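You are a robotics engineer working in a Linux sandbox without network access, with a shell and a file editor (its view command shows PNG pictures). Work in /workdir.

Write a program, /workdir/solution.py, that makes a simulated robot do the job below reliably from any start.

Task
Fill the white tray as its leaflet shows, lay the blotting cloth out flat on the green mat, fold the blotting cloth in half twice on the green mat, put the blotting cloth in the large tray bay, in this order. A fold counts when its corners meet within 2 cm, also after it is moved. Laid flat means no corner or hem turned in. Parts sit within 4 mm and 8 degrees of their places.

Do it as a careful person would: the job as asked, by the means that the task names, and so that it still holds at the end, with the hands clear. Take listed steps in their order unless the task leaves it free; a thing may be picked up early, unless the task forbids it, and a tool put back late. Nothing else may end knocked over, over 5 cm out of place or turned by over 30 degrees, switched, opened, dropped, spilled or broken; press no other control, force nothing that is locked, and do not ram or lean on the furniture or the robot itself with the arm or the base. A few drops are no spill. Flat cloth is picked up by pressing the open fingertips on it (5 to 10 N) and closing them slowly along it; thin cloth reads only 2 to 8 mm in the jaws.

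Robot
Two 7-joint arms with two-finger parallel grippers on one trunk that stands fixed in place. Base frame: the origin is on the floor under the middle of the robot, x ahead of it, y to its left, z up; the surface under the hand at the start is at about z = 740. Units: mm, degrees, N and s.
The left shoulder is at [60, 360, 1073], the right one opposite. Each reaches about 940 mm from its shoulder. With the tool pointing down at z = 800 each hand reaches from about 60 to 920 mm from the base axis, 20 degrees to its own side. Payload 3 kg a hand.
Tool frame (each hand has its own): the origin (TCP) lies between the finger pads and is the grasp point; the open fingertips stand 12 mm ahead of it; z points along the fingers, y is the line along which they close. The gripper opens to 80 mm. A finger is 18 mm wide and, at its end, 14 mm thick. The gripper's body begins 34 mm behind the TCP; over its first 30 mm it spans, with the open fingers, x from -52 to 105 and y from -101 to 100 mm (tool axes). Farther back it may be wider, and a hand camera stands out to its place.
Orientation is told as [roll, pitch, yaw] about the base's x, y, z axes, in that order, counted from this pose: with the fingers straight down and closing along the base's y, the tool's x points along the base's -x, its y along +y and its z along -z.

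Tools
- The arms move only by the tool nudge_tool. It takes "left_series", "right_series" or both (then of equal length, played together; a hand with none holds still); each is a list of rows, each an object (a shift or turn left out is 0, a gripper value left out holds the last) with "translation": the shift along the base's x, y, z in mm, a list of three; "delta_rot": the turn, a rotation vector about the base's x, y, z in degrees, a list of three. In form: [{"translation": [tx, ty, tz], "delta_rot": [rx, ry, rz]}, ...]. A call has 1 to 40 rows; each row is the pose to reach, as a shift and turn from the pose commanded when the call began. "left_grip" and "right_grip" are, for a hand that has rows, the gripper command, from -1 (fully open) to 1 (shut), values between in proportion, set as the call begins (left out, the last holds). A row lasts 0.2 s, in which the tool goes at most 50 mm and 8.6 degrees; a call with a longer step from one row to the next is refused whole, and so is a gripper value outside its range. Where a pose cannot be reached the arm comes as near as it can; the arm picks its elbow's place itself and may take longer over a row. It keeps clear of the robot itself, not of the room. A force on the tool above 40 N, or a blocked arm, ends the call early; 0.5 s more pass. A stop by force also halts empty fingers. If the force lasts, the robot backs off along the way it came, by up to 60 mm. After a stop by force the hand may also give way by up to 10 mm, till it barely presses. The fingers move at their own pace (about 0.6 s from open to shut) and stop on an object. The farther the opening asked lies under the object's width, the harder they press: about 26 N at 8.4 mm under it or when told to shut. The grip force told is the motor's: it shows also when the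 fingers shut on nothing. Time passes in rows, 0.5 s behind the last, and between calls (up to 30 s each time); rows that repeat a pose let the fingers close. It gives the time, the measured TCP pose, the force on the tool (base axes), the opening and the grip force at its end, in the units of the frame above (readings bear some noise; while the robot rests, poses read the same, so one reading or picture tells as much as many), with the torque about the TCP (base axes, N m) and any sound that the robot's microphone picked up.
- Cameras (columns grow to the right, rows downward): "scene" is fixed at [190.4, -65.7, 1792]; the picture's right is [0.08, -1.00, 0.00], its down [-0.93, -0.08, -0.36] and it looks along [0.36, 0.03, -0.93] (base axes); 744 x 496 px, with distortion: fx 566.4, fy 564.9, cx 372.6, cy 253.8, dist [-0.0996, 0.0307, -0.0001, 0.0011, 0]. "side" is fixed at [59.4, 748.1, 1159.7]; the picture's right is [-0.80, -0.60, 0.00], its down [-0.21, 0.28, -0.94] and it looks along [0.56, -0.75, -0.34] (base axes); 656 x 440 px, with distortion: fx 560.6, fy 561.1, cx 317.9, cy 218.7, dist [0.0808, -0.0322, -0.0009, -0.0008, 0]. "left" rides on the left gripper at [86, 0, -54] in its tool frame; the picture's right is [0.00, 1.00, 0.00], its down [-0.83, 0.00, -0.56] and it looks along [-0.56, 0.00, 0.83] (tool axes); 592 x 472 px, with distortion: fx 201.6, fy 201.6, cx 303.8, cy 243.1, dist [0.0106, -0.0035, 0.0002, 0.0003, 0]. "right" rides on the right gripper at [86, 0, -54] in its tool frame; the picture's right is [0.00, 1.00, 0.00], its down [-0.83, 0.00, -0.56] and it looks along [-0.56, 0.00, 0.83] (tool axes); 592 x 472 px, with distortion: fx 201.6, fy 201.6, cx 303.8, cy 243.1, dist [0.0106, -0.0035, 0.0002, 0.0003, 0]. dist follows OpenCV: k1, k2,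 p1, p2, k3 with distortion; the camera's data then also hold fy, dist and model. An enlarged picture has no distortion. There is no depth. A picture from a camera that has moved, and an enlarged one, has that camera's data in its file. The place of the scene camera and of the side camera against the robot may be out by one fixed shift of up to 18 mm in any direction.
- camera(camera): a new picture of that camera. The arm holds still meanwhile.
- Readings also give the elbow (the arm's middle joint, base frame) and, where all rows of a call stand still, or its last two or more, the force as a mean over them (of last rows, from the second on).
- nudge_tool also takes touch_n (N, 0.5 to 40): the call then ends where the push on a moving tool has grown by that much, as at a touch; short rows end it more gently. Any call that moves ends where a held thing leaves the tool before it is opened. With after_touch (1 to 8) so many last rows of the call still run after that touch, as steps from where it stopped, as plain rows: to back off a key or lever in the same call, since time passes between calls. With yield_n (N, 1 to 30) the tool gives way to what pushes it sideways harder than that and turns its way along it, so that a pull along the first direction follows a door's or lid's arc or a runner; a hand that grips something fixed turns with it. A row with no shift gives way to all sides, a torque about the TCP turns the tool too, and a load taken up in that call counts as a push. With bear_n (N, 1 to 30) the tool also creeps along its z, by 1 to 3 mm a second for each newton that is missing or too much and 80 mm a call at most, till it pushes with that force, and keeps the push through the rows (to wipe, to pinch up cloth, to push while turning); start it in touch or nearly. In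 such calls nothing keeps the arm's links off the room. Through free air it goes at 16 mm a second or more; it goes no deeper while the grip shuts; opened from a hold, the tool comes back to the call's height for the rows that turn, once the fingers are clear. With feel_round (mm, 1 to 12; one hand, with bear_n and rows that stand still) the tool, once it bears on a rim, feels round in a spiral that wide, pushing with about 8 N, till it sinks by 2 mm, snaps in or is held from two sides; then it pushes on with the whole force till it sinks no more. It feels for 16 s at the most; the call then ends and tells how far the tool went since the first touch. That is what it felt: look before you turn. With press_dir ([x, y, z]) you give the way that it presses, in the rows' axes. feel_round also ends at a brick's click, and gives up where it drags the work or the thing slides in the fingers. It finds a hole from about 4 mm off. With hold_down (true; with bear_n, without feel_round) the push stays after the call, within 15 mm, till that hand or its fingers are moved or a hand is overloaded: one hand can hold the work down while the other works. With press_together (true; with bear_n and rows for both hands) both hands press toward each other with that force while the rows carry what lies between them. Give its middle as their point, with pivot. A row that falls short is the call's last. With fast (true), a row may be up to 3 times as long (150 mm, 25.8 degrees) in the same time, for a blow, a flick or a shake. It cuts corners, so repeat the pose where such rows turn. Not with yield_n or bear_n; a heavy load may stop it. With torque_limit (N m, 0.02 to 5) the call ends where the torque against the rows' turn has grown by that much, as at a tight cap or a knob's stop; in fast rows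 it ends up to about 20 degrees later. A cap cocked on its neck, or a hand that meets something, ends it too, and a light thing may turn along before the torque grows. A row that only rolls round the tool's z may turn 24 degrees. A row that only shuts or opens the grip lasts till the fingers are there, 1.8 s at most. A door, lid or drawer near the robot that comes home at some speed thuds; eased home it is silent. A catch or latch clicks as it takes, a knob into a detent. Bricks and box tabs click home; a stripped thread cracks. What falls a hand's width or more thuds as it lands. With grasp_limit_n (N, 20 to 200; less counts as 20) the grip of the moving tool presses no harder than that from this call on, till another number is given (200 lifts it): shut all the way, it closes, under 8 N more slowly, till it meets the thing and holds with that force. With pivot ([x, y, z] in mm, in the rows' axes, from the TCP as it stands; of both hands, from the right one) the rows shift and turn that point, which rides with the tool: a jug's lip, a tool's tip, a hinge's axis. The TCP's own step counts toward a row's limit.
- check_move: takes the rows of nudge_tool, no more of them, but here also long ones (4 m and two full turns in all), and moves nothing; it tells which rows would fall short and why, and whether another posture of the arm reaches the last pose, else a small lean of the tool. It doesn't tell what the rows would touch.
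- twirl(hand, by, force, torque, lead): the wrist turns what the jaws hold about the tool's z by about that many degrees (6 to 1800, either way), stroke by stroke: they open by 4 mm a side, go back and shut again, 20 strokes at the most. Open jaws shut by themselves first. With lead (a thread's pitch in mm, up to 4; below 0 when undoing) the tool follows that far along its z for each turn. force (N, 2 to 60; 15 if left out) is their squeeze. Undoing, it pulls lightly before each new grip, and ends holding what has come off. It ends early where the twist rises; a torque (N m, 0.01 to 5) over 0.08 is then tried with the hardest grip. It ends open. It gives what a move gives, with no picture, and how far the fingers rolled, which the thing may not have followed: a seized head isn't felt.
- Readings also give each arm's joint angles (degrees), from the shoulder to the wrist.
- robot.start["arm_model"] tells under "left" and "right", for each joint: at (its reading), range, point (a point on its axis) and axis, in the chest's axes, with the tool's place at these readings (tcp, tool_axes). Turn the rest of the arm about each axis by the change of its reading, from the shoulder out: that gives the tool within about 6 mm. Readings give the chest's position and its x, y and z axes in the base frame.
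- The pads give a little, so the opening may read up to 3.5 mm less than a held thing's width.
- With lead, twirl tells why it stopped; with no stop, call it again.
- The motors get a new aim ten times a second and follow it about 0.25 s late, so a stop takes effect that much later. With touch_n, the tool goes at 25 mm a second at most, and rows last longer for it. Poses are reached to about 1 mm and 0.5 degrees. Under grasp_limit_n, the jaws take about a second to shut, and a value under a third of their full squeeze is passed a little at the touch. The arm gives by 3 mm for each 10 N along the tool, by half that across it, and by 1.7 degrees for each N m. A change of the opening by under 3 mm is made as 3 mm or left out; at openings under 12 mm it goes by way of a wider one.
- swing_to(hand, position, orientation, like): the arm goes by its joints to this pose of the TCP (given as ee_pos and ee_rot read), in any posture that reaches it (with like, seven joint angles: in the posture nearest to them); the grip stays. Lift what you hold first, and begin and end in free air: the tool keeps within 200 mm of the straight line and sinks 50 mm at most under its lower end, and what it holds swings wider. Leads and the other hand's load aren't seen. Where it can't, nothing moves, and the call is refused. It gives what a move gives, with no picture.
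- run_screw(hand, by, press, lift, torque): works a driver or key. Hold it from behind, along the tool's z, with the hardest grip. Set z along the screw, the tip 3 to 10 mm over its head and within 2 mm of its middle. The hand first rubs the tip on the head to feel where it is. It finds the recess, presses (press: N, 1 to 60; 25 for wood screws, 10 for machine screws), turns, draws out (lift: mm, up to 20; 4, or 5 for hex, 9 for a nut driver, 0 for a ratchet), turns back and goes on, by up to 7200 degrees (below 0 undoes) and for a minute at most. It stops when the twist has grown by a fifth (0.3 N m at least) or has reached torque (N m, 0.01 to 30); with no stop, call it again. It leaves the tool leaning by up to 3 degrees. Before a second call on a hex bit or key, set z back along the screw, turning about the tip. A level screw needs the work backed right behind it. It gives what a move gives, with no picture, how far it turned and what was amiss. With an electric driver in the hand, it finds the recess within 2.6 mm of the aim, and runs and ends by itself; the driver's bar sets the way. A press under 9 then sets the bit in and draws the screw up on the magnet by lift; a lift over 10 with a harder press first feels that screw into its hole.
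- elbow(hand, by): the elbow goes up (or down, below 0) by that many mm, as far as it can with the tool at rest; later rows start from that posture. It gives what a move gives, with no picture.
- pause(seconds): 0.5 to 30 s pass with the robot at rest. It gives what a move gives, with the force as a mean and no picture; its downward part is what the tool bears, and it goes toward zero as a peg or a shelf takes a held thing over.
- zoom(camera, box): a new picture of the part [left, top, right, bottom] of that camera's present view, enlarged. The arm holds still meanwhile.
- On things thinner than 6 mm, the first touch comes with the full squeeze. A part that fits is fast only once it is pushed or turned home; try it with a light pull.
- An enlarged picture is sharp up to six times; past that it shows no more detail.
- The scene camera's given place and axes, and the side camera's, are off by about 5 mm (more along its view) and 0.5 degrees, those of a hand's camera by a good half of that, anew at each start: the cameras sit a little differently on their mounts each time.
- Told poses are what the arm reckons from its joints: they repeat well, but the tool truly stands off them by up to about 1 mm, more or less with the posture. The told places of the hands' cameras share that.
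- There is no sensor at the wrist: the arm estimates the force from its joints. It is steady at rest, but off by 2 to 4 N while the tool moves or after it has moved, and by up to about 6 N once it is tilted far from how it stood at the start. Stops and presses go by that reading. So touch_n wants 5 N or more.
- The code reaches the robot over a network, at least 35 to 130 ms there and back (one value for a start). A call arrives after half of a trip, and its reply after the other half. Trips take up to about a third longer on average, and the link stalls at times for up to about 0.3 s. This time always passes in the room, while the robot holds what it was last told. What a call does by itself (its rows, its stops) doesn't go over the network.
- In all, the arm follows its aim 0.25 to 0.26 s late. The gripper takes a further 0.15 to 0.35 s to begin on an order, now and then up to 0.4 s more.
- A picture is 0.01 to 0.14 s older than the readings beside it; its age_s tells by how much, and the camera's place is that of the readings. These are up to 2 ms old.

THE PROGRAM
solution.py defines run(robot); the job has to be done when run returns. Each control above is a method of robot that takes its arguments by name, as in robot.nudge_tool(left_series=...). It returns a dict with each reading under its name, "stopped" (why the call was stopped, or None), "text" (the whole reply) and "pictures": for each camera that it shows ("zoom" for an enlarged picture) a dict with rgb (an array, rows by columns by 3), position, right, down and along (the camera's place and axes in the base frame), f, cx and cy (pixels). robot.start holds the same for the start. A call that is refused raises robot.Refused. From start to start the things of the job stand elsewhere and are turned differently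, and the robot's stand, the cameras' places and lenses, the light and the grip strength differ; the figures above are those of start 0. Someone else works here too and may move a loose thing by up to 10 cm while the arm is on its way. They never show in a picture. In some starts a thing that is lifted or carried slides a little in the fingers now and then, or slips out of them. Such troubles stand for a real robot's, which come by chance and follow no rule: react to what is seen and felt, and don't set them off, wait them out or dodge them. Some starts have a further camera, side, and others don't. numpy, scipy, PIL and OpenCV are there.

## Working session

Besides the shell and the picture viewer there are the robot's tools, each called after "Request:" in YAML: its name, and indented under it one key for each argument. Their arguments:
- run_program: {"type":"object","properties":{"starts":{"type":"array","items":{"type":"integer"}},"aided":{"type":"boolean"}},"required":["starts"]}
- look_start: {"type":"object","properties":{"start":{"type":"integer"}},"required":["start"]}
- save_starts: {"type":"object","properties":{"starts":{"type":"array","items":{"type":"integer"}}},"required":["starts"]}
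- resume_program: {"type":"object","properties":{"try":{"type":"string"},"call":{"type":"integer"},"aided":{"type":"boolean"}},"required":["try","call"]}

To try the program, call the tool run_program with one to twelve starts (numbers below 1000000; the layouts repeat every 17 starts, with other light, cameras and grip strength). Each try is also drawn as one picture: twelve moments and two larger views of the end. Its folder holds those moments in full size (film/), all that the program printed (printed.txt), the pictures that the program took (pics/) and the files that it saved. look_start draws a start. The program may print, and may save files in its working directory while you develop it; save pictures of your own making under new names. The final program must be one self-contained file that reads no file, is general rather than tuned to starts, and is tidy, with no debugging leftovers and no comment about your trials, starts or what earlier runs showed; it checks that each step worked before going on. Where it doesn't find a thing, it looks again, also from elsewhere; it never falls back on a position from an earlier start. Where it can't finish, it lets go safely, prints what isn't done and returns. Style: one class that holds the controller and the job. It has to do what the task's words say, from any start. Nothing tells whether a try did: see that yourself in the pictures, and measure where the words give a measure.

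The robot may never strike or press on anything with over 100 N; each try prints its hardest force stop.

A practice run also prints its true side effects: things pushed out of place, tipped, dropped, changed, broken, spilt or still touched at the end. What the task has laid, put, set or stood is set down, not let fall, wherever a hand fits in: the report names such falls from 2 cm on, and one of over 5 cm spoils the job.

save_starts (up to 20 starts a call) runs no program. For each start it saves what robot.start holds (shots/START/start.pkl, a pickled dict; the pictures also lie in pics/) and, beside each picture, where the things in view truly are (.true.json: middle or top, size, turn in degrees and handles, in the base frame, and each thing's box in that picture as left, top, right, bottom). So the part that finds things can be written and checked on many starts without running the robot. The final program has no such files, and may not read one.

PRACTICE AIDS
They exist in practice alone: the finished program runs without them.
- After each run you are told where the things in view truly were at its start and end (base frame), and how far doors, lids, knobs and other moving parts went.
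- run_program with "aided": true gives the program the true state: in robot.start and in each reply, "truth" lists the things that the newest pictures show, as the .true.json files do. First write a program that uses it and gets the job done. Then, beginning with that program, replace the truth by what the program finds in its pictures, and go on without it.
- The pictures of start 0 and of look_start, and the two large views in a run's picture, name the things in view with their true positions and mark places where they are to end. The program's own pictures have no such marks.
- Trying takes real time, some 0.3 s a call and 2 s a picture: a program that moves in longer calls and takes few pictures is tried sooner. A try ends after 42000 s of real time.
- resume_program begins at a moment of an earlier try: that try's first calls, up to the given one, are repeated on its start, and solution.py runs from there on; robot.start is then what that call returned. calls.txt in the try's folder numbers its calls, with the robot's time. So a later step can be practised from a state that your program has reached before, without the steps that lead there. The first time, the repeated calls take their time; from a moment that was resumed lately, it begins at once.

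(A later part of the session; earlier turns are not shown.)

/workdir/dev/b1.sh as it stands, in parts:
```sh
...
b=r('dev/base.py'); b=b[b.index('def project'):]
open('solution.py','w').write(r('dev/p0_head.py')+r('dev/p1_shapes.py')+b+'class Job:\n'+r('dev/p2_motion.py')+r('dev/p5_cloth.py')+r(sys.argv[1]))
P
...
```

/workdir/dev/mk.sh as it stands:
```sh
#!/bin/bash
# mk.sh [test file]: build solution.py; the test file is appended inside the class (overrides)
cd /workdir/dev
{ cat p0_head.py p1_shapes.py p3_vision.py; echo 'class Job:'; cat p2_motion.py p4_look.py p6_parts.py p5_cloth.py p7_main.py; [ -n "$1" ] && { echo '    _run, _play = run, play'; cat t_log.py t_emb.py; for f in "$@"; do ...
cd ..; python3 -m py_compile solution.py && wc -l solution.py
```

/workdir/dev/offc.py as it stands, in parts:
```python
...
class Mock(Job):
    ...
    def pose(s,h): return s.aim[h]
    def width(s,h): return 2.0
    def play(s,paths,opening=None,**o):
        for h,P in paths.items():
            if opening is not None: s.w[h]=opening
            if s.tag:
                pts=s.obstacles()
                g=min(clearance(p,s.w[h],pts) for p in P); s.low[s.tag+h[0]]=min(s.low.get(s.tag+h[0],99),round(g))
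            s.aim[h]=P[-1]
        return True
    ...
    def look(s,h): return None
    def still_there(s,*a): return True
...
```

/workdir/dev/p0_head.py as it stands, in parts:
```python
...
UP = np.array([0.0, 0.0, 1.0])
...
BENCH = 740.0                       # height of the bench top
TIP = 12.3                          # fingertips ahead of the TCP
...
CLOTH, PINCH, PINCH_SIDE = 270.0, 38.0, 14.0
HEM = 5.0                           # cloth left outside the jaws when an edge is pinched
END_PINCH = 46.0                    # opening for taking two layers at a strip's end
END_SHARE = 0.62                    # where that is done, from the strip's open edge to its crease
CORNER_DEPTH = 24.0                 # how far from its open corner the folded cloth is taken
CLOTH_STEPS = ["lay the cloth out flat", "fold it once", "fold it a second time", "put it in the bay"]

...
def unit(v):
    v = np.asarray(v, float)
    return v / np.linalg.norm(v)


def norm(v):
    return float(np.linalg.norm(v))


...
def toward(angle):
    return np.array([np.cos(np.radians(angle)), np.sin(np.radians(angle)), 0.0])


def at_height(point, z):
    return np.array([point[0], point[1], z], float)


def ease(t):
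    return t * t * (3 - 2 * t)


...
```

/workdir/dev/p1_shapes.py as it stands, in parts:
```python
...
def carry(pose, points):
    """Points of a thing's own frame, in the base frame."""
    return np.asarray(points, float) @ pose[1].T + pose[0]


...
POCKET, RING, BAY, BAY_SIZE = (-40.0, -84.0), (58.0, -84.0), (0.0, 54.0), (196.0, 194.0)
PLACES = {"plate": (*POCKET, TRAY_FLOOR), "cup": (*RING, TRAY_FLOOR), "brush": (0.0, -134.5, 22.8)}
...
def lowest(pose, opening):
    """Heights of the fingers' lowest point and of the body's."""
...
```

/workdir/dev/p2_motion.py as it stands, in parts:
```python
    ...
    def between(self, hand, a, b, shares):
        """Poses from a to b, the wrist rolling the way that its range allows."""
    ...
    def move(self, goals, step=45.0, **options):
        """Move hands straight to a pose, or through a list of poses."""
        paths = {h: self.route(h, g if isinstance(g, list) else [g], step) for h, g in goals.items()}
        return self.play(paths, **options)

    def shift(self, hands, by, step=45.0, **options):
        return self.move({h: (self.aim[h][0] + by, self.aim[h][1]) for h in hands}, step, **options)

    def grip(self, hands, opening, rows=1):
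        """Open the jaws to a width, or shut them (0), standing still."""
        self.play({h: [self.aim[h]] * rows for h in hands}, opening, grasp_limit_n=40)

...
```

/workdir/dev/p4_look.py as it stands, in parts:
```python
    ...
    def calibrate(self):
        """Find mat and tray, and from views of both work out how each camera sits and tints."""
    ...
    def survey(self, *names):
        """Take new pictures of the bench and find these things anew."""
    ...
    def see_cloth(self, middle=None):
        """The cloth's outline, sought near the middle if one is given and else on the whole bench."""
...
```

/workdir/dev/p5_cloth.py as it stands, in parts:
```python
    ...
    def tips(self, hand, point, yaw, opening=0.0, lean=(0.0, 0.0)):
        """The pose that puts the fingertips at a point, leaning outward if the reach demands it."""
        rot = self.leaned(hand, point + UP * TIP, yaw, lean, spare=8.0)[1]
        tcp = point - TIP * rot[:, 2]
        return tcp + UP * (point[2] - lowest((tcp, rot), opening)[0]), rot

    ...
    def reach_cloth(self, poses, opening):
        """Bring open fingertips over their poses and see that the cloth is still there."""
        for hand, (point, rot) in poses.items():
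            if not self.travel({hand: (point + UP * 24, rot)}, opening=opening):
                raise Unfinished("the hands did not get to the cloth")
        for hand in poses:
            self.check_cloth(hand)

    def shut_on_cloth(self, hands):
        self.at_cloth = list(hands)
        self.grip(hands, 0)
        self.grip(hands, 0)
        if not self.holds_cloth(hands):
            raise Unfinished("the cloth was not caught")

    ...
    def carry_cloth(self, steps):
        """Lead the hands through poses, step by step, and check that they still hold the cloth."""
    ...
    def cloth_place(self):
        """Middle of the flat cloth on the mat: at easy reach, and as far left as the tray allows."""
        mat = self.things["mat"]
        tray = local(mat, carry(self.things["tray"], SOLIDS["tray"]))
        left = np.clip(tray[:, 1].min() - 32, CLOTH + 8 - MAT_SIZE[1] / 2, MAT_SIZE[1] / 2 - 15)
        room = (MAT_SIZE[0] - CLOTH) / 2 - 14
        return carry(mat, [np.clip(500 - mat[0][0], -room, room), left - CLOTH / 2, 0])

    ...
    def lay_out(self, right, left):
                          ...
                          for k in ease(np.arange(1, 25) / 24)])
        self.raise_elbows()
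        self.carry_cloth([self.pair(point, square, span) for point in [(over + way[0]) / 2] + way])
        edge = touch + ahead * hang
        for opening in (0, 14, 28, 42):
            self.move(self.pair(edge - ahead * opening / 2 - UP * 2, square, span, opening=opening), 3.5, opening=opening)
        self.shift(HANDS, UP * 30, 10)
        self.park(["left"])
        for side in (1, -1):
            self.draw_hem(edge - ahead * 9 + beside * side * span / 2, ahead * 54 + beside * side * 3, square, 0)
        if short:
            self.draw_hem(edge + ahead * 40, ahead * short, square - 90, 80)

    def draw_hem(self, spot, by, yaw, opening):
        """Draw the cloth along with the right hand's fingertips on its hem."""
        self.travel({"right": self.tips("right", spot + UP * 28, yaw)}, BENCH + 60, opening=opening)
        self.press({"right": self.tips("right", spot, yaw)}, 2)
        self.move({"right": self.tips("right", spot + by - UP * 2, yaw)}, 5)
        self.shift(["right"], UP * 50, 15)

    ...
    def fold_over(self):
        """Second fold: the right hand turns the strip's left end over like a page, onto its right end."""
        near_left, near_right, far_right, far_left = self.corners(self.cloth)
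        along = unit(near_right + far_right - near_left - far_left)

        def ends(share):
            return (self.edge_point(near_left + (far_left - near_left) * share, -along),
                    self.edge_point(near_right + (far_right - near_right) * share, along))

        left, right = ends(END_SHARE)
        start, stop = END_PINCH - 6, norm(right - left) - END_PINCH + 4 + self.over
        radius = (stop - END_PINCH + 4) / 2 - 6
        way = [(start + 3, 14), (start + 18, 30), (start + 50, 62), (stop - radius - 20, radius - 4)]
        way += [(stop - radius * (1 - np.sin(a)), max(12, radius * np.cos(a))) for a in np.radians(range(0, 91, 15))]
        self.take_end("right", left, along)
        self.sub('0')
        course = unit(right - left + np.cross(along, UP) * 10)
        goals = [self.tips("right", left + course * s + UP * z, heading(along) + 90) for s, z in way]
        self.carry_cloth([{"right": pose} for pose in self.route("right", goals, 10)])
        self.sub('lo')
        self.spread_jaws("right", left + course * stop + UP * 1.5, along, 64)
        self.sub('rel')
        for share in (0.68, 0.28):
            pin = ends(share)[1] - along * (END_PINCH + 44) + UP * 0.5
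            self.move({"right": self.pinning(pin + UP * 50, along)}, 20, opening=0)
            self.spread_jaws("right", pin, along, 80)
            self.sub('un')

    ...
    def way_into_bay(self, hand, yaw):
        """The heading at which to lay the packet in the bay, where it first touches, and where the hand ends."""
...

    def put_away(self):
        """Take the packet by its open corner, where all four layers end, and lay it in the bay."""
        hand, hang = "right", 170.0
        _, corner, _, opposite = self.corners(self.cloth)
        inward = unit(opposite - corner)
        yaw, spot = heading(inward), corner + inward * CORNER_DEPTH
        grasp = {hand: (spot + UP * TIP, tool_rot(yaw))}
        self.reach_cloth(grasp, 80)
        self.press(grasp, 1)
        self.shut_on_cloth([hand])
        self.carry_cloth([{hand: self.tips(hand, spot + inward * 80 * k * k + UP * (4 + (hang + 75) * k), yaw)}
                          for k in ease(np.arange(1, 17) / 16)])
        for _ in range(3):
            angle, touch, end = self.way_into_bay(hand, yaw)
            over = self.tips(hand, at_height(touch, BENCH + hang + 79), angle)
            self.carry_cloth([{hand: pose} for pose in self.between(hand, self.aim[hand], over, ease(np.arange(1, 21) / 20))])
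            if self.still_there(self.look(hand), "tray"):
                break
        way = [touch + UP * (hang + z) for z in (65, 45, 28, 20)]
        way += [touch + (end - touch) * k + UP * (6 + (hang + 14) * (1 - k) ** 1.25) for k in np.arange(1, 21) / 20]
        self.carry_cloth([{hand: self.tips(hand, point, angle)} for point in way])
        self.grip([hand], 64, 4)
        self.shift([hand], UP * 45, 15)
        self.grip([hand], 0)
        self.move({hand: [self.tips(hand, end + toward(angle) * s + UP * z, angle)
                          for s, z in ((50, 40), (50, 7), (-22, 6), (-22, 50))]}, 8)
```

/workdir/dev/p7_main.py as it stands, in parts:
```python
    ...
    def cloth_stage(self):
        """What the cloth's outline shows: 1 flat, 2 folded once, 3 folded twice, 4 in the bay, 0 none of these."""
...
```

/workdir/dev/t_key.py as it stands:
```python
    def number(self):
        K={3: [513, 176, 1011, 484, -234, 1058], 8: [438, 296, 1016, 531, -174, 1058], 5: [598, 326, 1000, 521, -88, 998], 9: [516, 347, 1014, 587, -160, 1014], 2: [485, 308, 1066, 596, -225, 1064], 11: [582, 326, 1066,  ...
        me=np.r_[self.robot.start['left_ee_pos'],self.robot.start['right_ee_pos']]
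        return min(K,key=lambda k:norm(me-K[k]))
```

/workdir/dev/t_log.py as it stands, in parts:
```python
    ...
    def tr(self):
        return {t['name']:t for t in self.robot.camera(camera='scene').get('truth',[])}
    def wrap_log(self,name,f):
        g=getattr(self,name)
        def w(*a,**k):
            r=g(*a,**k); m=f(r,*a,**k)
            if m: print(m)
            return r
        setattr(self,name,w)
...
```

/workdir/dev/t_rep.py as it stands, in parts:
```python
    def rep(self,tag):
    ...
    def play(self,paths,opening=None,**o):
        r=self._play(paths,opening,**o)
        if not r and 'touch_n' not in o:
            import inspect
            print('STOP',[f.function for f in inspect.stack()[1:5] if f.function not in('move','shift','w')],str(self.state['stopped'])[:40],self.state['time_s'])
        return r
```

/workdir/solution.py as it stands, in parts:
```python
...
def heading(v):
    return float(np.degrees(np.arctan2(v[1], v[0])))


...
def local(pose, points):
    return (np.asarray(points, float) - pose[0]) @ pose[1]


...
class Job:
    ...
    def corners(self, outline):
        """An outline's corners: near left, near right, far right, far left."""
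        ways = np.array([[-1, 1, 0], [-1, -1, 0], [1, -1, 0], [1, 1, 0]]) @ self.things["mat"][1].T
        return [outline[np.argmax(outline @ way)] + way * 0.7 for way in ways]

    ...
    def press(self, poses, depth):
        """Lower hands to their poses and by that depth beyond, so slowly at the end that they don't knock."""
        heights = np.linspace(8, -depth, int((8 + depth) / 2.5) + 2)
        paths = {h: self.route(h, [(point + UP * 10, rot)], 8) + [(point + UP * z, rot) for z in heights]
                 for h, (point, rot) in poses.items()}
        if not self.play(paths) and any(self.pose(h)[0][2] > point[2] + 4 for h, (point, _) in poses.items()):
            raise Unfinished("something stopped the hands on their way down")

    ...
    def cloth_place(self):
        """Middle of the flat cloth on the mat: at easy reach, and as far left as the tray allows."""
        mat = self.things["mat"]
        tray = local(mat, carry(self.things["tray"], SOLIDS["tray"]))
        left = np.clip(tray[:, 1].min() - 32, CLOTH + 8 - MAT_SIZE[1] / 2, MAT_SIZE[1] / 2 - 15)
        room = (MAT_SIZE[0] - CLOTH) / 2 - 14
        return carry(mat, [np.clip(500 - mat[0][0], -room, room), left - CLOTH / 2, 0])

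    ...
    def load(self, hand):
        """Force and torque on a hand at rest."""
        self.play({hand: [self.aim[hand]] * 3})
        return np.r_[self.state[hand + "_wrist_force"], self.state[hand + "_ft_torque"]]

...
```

Request:
run_program:
  starts: [14]
  aided: true

```text
start 14: the program ran to its end; ended at 50 s after 41 calls; force stops 1, the hardest at 40 N; side effects: none; picture: runs/056_start14/film.png
truly, at the start (base frame, mm): build-up tray middle [515.0, -18.0, 752.0], turned -90.0 degrees; welled mixing plate middle [719.0, 164.0, 747.0], turned -109.0 degrees; rinsing cup middle [754.0, 265.0, 765.0], turned 149.0 degrees; build-up brush middle [743.0, -4.0, 763.0], turned -84.0 degrees; blotting cloth middle [537.0, 209.0, 743.0], its own corners [[391.0, 241.0, 741.0], [417.0, 114.0, 741.0], [672.0, 116.0, 741.0], [624.0, 144.0, 752.0]], 60% lying open; green mat top [555.0, -355.0, 740.0], turned -90.0 degrees; large tray bay top [569.0, -18.0, 744.0], turned -90.0 degrees; premolar die middle [800.0, -244.0, 760.0], turned -90.0 degrees; incisor section middle [801.0, -286.0, 763.0], turned -90.0 degrees; premolar section middle [800.0, -203.0, 762.0], turned -90.0 degrees; molar die middle [800.0, -328.0, 760.0], turned -90.0 degrees; single molar section middle [845.0, -286.0, 762.0], turned -90.0 degrees; canine die middle [845.0, -244.0, 760.0], turned -90.0 degrees; double molar section middle [845.0, -202.0, 762.0], turned -90.0 degrees; canine section middle [845.0, -328.0, 763.0], turned -90.0 degrees; die rack middle [845.0, -265.0, 753.0], turned -90.0 degrees
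truly, at the end (base frame, mm): build-up tray middle [515.0, -18.0, 752.0], turned -90.0 degrees; welled mixing plate middle [719.0, 164.0, 747.0], turned -109.0 degrees; rinsing cup middle [754.0, 265.0, 765.0], turned 149.0 degrees; build-up brush middle [743.0, -4.0, 763.0], turned -84.0 degrees; blotting cloth middle [537.0, 209.0, 743.0], its own corners [[391.0, 241.0, 741.0], [417.0, 114.0, 741.0], [672.0, 116.0, 741.0], [624.0, 144.0, 752.0]], 60% lying open; green mat top [555.0, -355.0, 740.0], turned -90.0 degrees; large tray bay top [569.0, -18.0, 744.0], turned -90.0 degrees; ball nut middle [635.0, -593.0, 752.0], turned -90.0 degrees; joint cover middle [702.0, -593.0, 747.0], turned -90.0 degrees; ball nut middle [635.0, -727.0, 752.0], turned -90.0 degrees; upper articulator frame middle [697.0, -660.0, 745.0], turned -90.0 degrees; joint cover middle [702.0, -727.0, 747.0], turned -90.0 degrees; molar die middle [800.0, -328.0, 760.0], turned -90.0 degrees; numbered cast base middle [840.0, -460.0, 757.0], turned -90.0 degrees; articulator crossbar middle [820.0, -655.0, 745.0], turned -90.0 degrees; incisor section middle [801.0, -286.0, 763.0], turned -90.0 degrees
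== 0 2.5
80.0 [-0.4 -0.1  7.6] [ 3.  -0.4 -0.9] [ 0.8 -0.8  0.1] [-0.  -0.1 -0.1] 0.1 
71.9 [ 0.7 -1.   0.3] [ 0.7  0.6 -1.6] [ 0.4 -0.8  0.2] [-0.  -0.1 -0. ] 0.1 at 40 N (the
== 0 1
80.0 [0.2 2.1 3.9] [-1.1 -0.4  1.3] [ 0.3  0.1 -0.1] [-0.  -0.1 -0.1] 0.2 
71.9 [-0.3  1.1  3.4] [ 0.8 -0.8  1.4] [ 0.2 -0.1 -0.1] [ 0.   0.  -0.1] 0.1 
63.8 [-1.1  3.1  8. ] [ 2.1 -0.6  1.4] [ 0.1 -0.1 -0.1] [ 0.   0.  -0.1] 0.1 
55.7 [-0.6  1.6  3.1] [-0.6 -1.3  1. ] [ 0.1 -0.1 -0.1] [ 0.   0.  -0.1] 0.1 
47.6 [-0.1  2.   3.5] [ 0.2 -0.5  1.3] [-0.  -0.1 -0.1] [ 0.   0.  -0.1] 0.2 
39.7 [-0.3  2.   3.3] [ 0.1 -0.9  1.3] [-0.  -0.1 -0.1] [ 0.   0.  -0.1] 0.1 
31.6 [-0.4  1.6  3.4] [ 0.6 -0.9  1.4] [-0.  -0.1 -0.1] [ 0.   0.  -0.1] 0.1 
23.5 [-0.1  1.4  3.7] [ 1.1 -0.6  1.5] [-0.1 -0.2 -0.1] [ 0.   0.  -0.1] 0.1 
15.4 [-0.2  0.9  2.7] [ 0.9 -0.5  1. ] [ 0.3  0.1 -0.1] [ 0.   0.  -0.1] 0.0 
9.0 [0.  1.3 2.8] [ 0.6 -0.4  0.9] [ 0.3  0.3 -0.1] [ 0.   0.  -0.1] 0.0 
0.0 [-0.1  1.4  3.5] [ 0.8 -0.8  1.1] [ 0.3  0.4 -0.1] [ 0.   0.  -0.1] 25.2 
== 15 2.5
79.8 [1.3 1.4 8.8] [-0.1  1.2  0.7] [ 0.4 -0.4 -0. ] [-0.   0.3  0.1] 0.1 
71.9 [1.3 1.1 8.7] [0.1 2.1 0.8] [ 0.1 -0.7 -0. ] [-0.   0.3  0.1] 0.2 
63.5 [-1.6 -0.1  9. ] [0.8 1.2 1.3] [ 0.2 -0.7  0.1] [-0.   0.1  0.1] 0.0 
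55.4 [-1.9 -0.6  9.1] [1.3 0.7 1.3] [ 0.2 -0.7 -0. ] [-0.   0.3  0.1] 0.1 
48.4 [-3.2 -0.5 10.1] [1.4 0.1 1.8] [ 0.2 -0.7  0.1] [-0.   0.1  0.1] 0.0 
40.3 [-0.8 -0.1  9.4] [ 1.6 -0.4  1.5] [ 0.1 -0.8 -0. ] [-0.   0.2  0.2] 0.2 
32.5 [-1.5 -0.6 10. ] [ 1.8 -0.9  1.7] [-0.1 -0.1 -0. ] [-0.   0.3  0.3] 0.1 
24.1 [-0.5 -0.1 10. ] [ 1.  -0.4  1.7] [ 0.  -0.8 -0. ] [-0.   0.2  0.1] 0.1 
16.2 [-1.   0.3 10.8] [ 1.4 -0.3  1.1] [-0.1  0.2 -0. ] [-0.1  0.3  0.1] 0.2 
8.4 [-2.5  0.1 10.9] [ 0.7 -0.   1.7] [-0.3 -0.6 -0. ] [-0.1  0.1  0.1] 0.1 
0.0 [-2.1  2.1 11.5] [2.4 0.6 2. ] [-0.3  1.3 -0. ] [-0.   0.2  0.1] 23.0
```

```bash
cd /workdir
bash dev/mk.sh >/dev/null; python3 - <<'E'
import pickle,numpy as np,sys
sys.path.insert(0,'/workdir')
import solution as S
np.set_printoptions(suppress=True,precision=0)
for r in ['051','052']:
  for s in [0,1,2,3,5,7,9,10,12,13,14,15]:
    kept,things,_,_=pickle.load(open(f'runs/{r}_start{s}/kept.pkl','rb'))
    J=S.Job.__new__(S.Job); J.things=things
    K=np.array(J.corners(kept[0][1])); p=J.cloth_place()
    print(r,s,'mat',things['mat'][0][:2],'place',p[:2],'off',(K.mean(0)-p)[:2],'turn',round(S.heading(K[0]+K[3]-K[1]-K[2])-90,1),round(S.heading(K[2]+K[3]-K[1]-K[0]),1),'local',S.local(things['mat'],K)[:,:2].ravel())
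E
```

```text
051 0 mat [ 556. -255.] place [ 510. -285.] off [17. -2.] turn 1.5 1.2 local [-168.   97. -162. -166.  110. -171.  103.  111.]
051 1 mat [ 605. -306.] place [ 559. -354.] off [16. -3.] turn 0.8 0.6 local [-168.   78. -164. -184.  107. -188.  104.   88.]
051 2 mat [ 606. -306.] place [ 560. -355.] off [19. -4.] turn -0.1 -0.7 local [-162.   80. -164. -184.  109. -192.  108.   81.]
051 3 mat [ 455. -356.] place [ 500. -413.] off [13. -4.] turn 0.7 0.5 local [ -79.   70.  -76. -194.  195. -198.  192.   79.]
051 5 mat [ 556. -257.] place [ 510. -296.] off [14. -5.] turn 2.1 2.2 local [-173.   84. -164. -182.  108. -181.   99.  101.]
051 7 mat [ 606. -356.] place [ 560. -413.] off [-12.   2.] turn -1.0 -0.2 local [-176.   77. -186. -185.   65. -193.   66.   82.]
051 9 mat [ 606. -304.] place [ 561. -357.] off [16. -1.] turn 1.3 1.2 local [-169.   74. -163. -188.  108. -190.  103.   87.]
051 10 mat [ 554. -356.] place [ 508. -336.] off [22. -9.] turn 4.7 4.5 local [-165.  134. -147. -132.  123. -115.   95.  161.]
051 12 mat [ 558. -205.] place [ 512. -254.] off [19. -3.] turn 4.4 4.1 local [-173.   72. -155. -191.  118. -181.  100.   95.]
051 13 mat [ 506. -204.] place [ 500. -261.] off [11. -1.] turn 0.7 0.6 local [-132.   71. -129. -190.  141. -199.  139.   84.]
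051 14 mat [ 554. -356.] place [ 508. -305.] off [14. -4.] turn 1.2 1.5 local [-173.  174. -165.  -89.  108.  -87.  102.  189.]
051 15 mat [ 557. -405.] place [ 511. -447.] off [11.  3.] turn 3.1 2.7 local [-173.   89. -165. -176.  108. -172.   90.  107.]
052 0 mat [ 555. -255.] place [ 509. -284.] off [42. -9.] turn 5.9 6.2 local [-149.   78. -124. -183.  144. -164.  115.  115.]
052 1 mat [ 605. -306.] place [ 559. -354.] off [44. -5.] turn 4.5 4.0 local [-143.   68. -126. -192.  143. -180.  118.   94.]
052 2 mat [ 606. -306.] place [ 560. -355.] off [ 5. -8.] turn 4.9 4.7 local [-186.   64. -165. -200.  107. -185.   81.   94.]
052 3 mat [ 455. -356.] place [ 500. -413.] off [43. -8.] turn 6.6 6.8 local [ -59.   49.  -31. -211.  237. -187.  203.   89.]
052 5 mat [ 556. -257.] place [ 511. -296.] off [42. -7.] turn 6.5 6.3 local [-152.   71. -124. -193.  145. -173.  114.  107.]
052 7 mat [ 606. -356.] place [ 560. -413.] off [27.  0.] turn 2.5 2.7 local [-160.   69. -149. -195.  123. -191.  111.   90.]
052 9 mat [ 607. -304.] place [ 561. -357.] off [25.  3.] turn 3.2 2.8 local [-163.   77. -149. -188.  122. -183.  107.   97.]
052 10 mat [ 554. -356.] place [ 509. -337.] off [ 29. -20.] turn 10.3 9.8 local [-170.  108. -127. -155.  141. -113.   87.  158.]
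052 12 mat [ 558. -205.] place [ 513. -254.] off [35. -1.] turn 6.4 6.4 local [-157.   69. -134. -196.  139. -175.  107.  102.]
052 13 mat [ 506. -204.] place [ 500. -261.] off [40. -8.] turn 7.1 7.1 local [-114.   50.  -83. -212.  185. -187.  149.   90.]
052 14 mat [ 553. -356.] place [ 508. -305.] off [38. -7.] turn 5.1 5.3 local [-152.  161. -130. -100.  139.  -82.  110.  195.]
052 15 mat [ 557. -405.] place [ 511. -442.] off [23.  5.] turn 2.1 1.9 local [-163.   97. -155. -168.  116. -169.  108.  112.]
```

```bash
cd /workdir && python3 - <<'E'
import re
p=open('dev/p5_cloth.py').read()
p=p.replace("return carry(mat, [np.clip(500 - mat[0][0], -room, room), left - CLOTH / 2, 0])","return carry(mat, [np.clip(485 - mat[0][0], -room, room - 24), left - CLOTH / 2, 0])")
p=p.replace("""        for side in (1, -1):
            self.draw_hem(edge - ahead * 9 + beside * side * span / 2, ahead * 54 + beside * side * 3, square, 0)
""","""        for side, pull in ((1, 46), (-1, 28)):
            self.draw_hem(edge - ahead * 9 + beside * side * span / 2, ahead * pull + beside * side * 3, square, 0)
""")
p=p.replace("np.cross(along, UP) * 10)","np.cross(along, UP) * 5)")
i=p.index("    def put_away(self):")
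p=p[:i]+'''    def take_corner(self, hand):
        """Lift the packet by its open corner, where all four layers end; returns the way it points."""
        _, corner, _, opposite = self.corners(self.cloth)
        inward = unit(opposite - corner)
        yaw, spot = heading(inward), corner + inward * CORNER_DEPTH
        grasp = self.tips(hand, spot, yaw, 80, inward[:2] * self.pitch)
        self.reach_cloth({hand: grasp}, 80)
        for _ in range(4):
            self.move({hand: (grasp[0] + UP * 10, grasp[1])}, 8)
            self.grip([hand], 80)
            self.press({hand: grasp}, 0.8)
            if self.play({hand: [self.aim[hand]]}, 0, grasp_limit_n=40):
                break
        self.shut_on_cloth([hand])
        self.sub('sh')
        self.carry_cloth([{hand: self.tips(hand, spot + inward * 80 * k * k + UP * (4 + (PACKET_HANG + 75) * k), yaw,
                                           0, inward[:2] * self.pitch)} for k in ease(np.arange(1, 17) / 16)])
        self.sub('up')
        return yaw

    def lay_packet(self, hand, angle, touch, end):
        """Lay the hanging packet down from the point where it first touches, and smooth the held corner."""
        lean = toward(angle)[:2] * self.pitch
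        way = [touch + UP * (PACKET_HANG + z) for z in (65, 45, 28, 20)]
        way += [touch + (end - touch) * k + UP * (6 + (PACKET_HANG + 14) * (1 - k) ** 1.25) for k in np.arange(1, 21) / 20]
        self.carry_cloth([{hand: self.tips(hand, point, angle, 0, lean)} for point in way])
        self.sub('dn')
        self.grip([hand], 64, 4)
        self.shift([hand], UP * 45, 15)
        self.grip([hand], 0)
        self.sub('op')
        self.move({hand: [self.tips(hand, end + toward(angle) * s + UP * z, angle)
                          for s, z in ((50, 40), (50, 7), (-22, 6), (-22, 50))]}, 8)

    def put_away(self):
        """Carry the packet to the bay and lay it there."""
        hand = "right"
        yaw = self.take_corner(hand)
        for _ in range(3):
            angle, touch, end = self.way_into_bay(hand, yaw)
            over = self.tips(hand, at_height(touch, BENCH + PACKET_HANG + 79), angle, 0, toward(angle)[:2] * self.pitch)
            self.carry_cloth([{hand: pose} for pose in self.between(hand, self.aim[hand], over, ease(np.arange(1, 21) / 20))])
            if self.still_there(self.look(hand), "tray"):
                break
        self.lay_packet(hand, angle, touch, end)
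'''
open('dev/p5_cloth.py','w').write(p)
h=open('dev/p0_head.py').read()
h=h.replace("END_PINCH = 46.0 ","END_PINCH = 34.0 ")
h=h.replace("CLOTH_STEPS =","PACKET_HANG = 170.0                 # how far it then hangs down\nCLOTH_STEPS =")
open('dev/p0_head.py','w').write(h)
E
cat > dev/t_v4.py <<'E'
    def sub(self,tag,hand='right'):
        if tag=='0': return print('over',self.over,'w',self.width(hand),end=' ')
        if tag in('lo','un'): return
        if tag=='sh': return print('P',self.pitch,CORNER_DEPTH,'w',self.width(hand),'z',round(lowest(self.pose(hand),0)[0]-BENCH,1),end=' ')
        r=self.robot.camera(camera=hand); t={t['name']:t for t in r.get('truth',[])}.get('blotting cloth') or self.tr().get('blotting cloth')
        if t is None: return
        C=np.array(t['own_corners'],float)[self.order]
        I=lambda a:str(np.round(a).astype(int).tolist()).replace(' ','')
        if tag=='rel': return print(tag,I(C[2:]-C[0])[1:-1],end=' | ')
        p,r=self.pose(hand); D=np.linalg.norm(C[:,None]-C,axis=2).max()
        L=(C-carry((p,r),[0,0,TIP]))@r*[1,1,-1]
        print(tag,round(D),I(L)[1:-1] if tag=='up' else '',end=' | ')
    def again(self):
        c=self.corners(self.cloth); mid=np.mean(c,axis=0)+[25,15,0]; yaw=self.take_corner('right')
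        touch,end=mid+toward(yaw)*100,mid-toward(yaw)*(95-CORNER_DEPTH)
        over=self.tips('right',at_height(touch,BENCH+PACKET_HANG+79),yaw,0,toward(yaw)[:2]*self.pitch)
        self.carry_cloth([{'right':p} for p in self.between('right',self.aim['right'],over,ease(np.arange(1,11)/10))])
        self.lay_packet('right',yaw,touch,end); self.see_cloth(self.cloth_place()); self.rep('again')
        print('  moved',(np.mean(self.corners(self.cloth),axis=0)-mid)[:2].round())
    def run(self):
        import traceback
        global CORNER_DEPTH
        i=[0,1,2,3,5,7,9,10,12,13,14,15].index(self.number()); self.over=[-4,-8][i//2%2]; self.pitch=[0,-12][i%2]; CORNER_DEPTH=[24.,28.][i//4%2]
        self.wrap_log('shortfall',lambda r,*a:r and print('short',r,end=' '))
        try:
            self.calibrate(); self.survey('tray','leaflet','rest',*PLACES); self.see_cloth()
            for self.stage,step in enumerate((self.spread_cloth,self.fold_across,self.fold_over,self.put_away)):
                if self.stage==3: self.again(); self.pitch=-12-self.pitch
                step(); self.see_cloth(carry(self.things["tray"], [*BAY, 0]) if self.stage == 3 else self.cloth_place()); self.rep(self.cloth_stage())
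                if self.cloth_stage()==0 and self.stage<2: return
            print('  moved',(local(self.things['tray'],np.mean(self.corners(self.cloth),axis=0))[:2]-BAY).round())
        except Exception as e:
            print(traceback.format_exc()[-400:] if not isinstance(e,Unfinished) else e)
E
python3 - <<'E'
p=open('/workdir/dev/t_rep.py').read()
p=p.replace("str(self.state['stopped'])[:40],self.state['time_s'])","str(self.state['stopped'])[68:80] or self.state['stopped'],end=' ')")
p=p.replace("print('STOP',[f.function for f in inspect.stack()[1:5] if f.function not in('move','shift','w')],","print('STOP',[f.function for f in inspect.stack()[1:4] if f.function not in('move','shift','w','run','<module>')][:2],")
open('/workdir/dev/t_rep.py','w').write(p)
E
bash dev/mk.sh dev/t_rep.py dev/t_key.py dev/t_v4.py; cat dev/offc.py | head -40
```

```text
1603 solution.py
# offline: clearances of all cloth moves against the filled tray, for all layouts
import sys,pickle,time,numpy as np
sys.path.insert(0,'/workdir/dev')
from truth import truth
r=lambda n:open('/workdir/dev/'+n).read()
exec(r('p0_head.py')+r('p1_shapes.py')+r('p3_vision.py')+'class Job:\n'+r('p2_motion.py')+r('p4_look.py')+r('p5_cloth.py')+r('p6_parts.py')+r('p7_main.py'))
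np.set_printoptions(precision=0,suppress=True)
def quad(C): return np.vstack([line(C[i],C[(i+1)%len(C)],1)[:,:3] for i in range(len(C))])
def box(c,dx,dy): return quad([c+[-dx,dy,0],c+[-dx,-dy,0],c+[dx,-dy,0],c+[dx,dy,0]])
class Mock(Job):
    def __init__(s,i):
        T=truth(i); s.shoulder={"left":np.array([60,360,1073.]),"right":np.array([60,-360,1073.])}
        s.aim={h:(np.array(PARK[h]),DOWN) for h in HANDS}; s.w={h:80 for h in HANDS}; s.filled=[]; s.low={}
        m=T['green mat']; s.things={'mat':placed(*(m.get('centre') or m.get('top'))[:2],0)}
        for k,n in dict(tray='build-up tray',plate='welled mixing plate',cup='rinsing cup',brush='build-up brush',rest='wooden brush rest').items():
            if n in T: s.things[k]=placed(*T[n]['centre'][:2],T[n]['yaw'])
        s.things['leaflet']=placed(*(s.things['mat'][0][:2]+[255,430]),0); s.tray_home=s.things['tray']; C=np.array(T['blotting cloth']['own_corners'],float); C[:,2]=740
        s.cloth=quad([C[0],C[1],C[2],C[2]+toward(heading(C[2]-C[1])+90)*140]); s.tag=None
    def pose(s,h): return s.aim[h]
    def width(s,h): return 2.0
    def play(s,paths,opening=None,**o):
        for h,P in paths.items():
            if opening is not None: s.w[h]=opening
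            if s.tag:
                pts=s.obstacles()
                g=min(clearance(p,s.w[h],pts) for p in P); s.low[s.tag+h[0]]=min(s.low.get(s.tag+h[0],99),round(g))
            s.aim[h]=P[-1]
        return True
    def raise_elbows(s,*a): pass
    def untwist(s,*a): pass
    def check_cloth(s,h): pass
    def look(s,h): return None
    def still_there(s,*a): return True
    def load(s,h): return np.zeros(6)
    over=0
    def sub(s,*a): pass
    def hover(s,hand,thing,pose,*a): return pose
    def lower(s,*a): return 0
if __name__=='__main__':
  cloth_end=lambda *a:0.0
```

```bash
cd /workdir && sed -i 's/    over=0$/    over=0; pitch=-12/; s/    def play(s,paths,opening=None,\*\*o):/    def play(s,paths,opening=None,**o):/' dev/offc.py && sed -n 40,70p dev/offc.py; timeout 550 python3 dev/offc.py 2>&1 | cut -c1-260 | tail -20
```

```text
  cloth_end=lambda *a:0.0
  import io,contextlib
  for i in range(17):
    J=Mock(i); t0=J.things['tray']; J.make_room(); t=J.things['tray']
    for k in PLACES: J.things[k]=chain(t,(np.array(PLACES[k]),np.eye(3)))
    J.filled=list(PLACES); again=J.make_room(); J.park()
    with contextlib.redirect_stdout(io.StringIO()):
        sf=J.shortfall; J.shortfall=lambda *a:J.low.setdefault('short',-sf(*a))*-1
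        J.tag='lay'; J.lay_out(*J.cloth_edge()); J.park(); c=J.cloth_place(); J.cloth=box(c+[10,0,0],135,135)
        J.tag='f1'; p=J.strip_place(c,np.array([0,1.,0])); J.fold_across(); J.park(); J.cloth=box(p+[67,0,0],67,138)
        J.tag='f2'; J.fold_over(); J.park(); J.cloth=box(p+[67,-69,0],67,69)
        J.tag='bay'; J.put_away()
    free=local(J.things['mat'],carry(t,SOLIDS['tray']))[:,1].min()+200
    print(i,'slide',(t[0]-t0[0])[:2],round(turn_vector(t[1]@t0[1].T)[2]),again,'free',round(free),'flat',c[:2],'strip',p[:2],{k:v for k,v in J.low.items() if v<9})
0 slide [  0. -12.] 0 False free 336 flat [ 509. -286.] strip [ 425. -286.] {'layl': 4, 'short': 0, 'bayr': 8}
1 slide [ 0. 24.] -20 False free 320 flat [ 559. -352.] strip [ 475. -348.] {'layr': 7, 'short': 0, 'f2r': 4, 'bayr': 8}
2 slide [ 0. 16.] -15 False free 319 flat [ 559. -353.] strip [ 475. -353.] {'short': -70, 'f2r': 4, 'bayr': 8}
3 slide [ 0. 44.] 5 False free 303 flat [ 477. -412.] strip [ 450. -400.] {'short': 0, 'f2r': 6, 'bayr': 8}
4 slide [0. 0.] 0 False free 395 flat [ 559. -227.] strip [ 485. -227.] {'short': 0, 'f2r': 8, 'bayr': 6}
5 slide [0. 0.] 0 False free 329 flat [ 509. -293.] strip [ 425. -291.] {'short': 0, 'bayr': 8}
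6 slide [0. 0.] 0 False free 357 flat [ 559. -215.] strip [ 475. -215.] {'short': 0, 'f2r': 6, 'bayr': 6}
7 slide [ 0. 44.] -20 False free 303 flat [ 559. -412.] strip [ 495. -410.] {'layl': 7, 'short': -50, 'f2r': 1, 'bayr': 8}
8 slide [0. 0.] 0 False free 391 flat [ 509. -231.] strip [ 425. -231.] {'short': 0, 'f2r': 7, 'bayr': 6}
9 slide [ 0. 44.] 10 False free 314 flat [ 559. -358.] strip [ 475. -352.] {'layl': 7, 'short': -70, 'f1l': 8, 'f2r': 5, 'bayr': 8}
10 slide [-12. -20.] 0 False free 386 flat [ 509. -336.] strip [ 425. -336.] {'layl': 7, 'short': 0, 'f2r': 7, 'bayr': 8}
11 slide [0. 0.] 0 False free 315 flat [ 559. -307.] strip [ 475. -297.] {'layl': 6, 'short': -30, 'f2r': 4, 'bayr': 8}
12 slide [ 0. 20.] 10 False free 321 flat [ 509. -251.] strip [ 425. -243.] {'short': 0, 'f2r': 5, 'bayr': 8}
13 slide [-24.  24.] -20 False free 309 flat [ 485. -262.] strip [ 390. -254.] {'short': 0, 'f1l': 6, 'f2r': 7, 'bayr': 8}
14 slide [0. 0.] 0 False free 435 flat [ 509. -305.] strip [ 425. -305.] {'short': 0, 'bayr': 6}
15 slide [0. 0.] 0 False free 332 flat [ 509. -440.] strip [ 425. -440.] {'layl': 3, 'short': -30, 'f2r': 5, 'bayr': 8}
16 slide [0. 0.] 0 False free 312 flat [ 509. -260.] strip [ 425. -258.] {'short': 0, 'f2r': 4, 'bayr': 8}
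```

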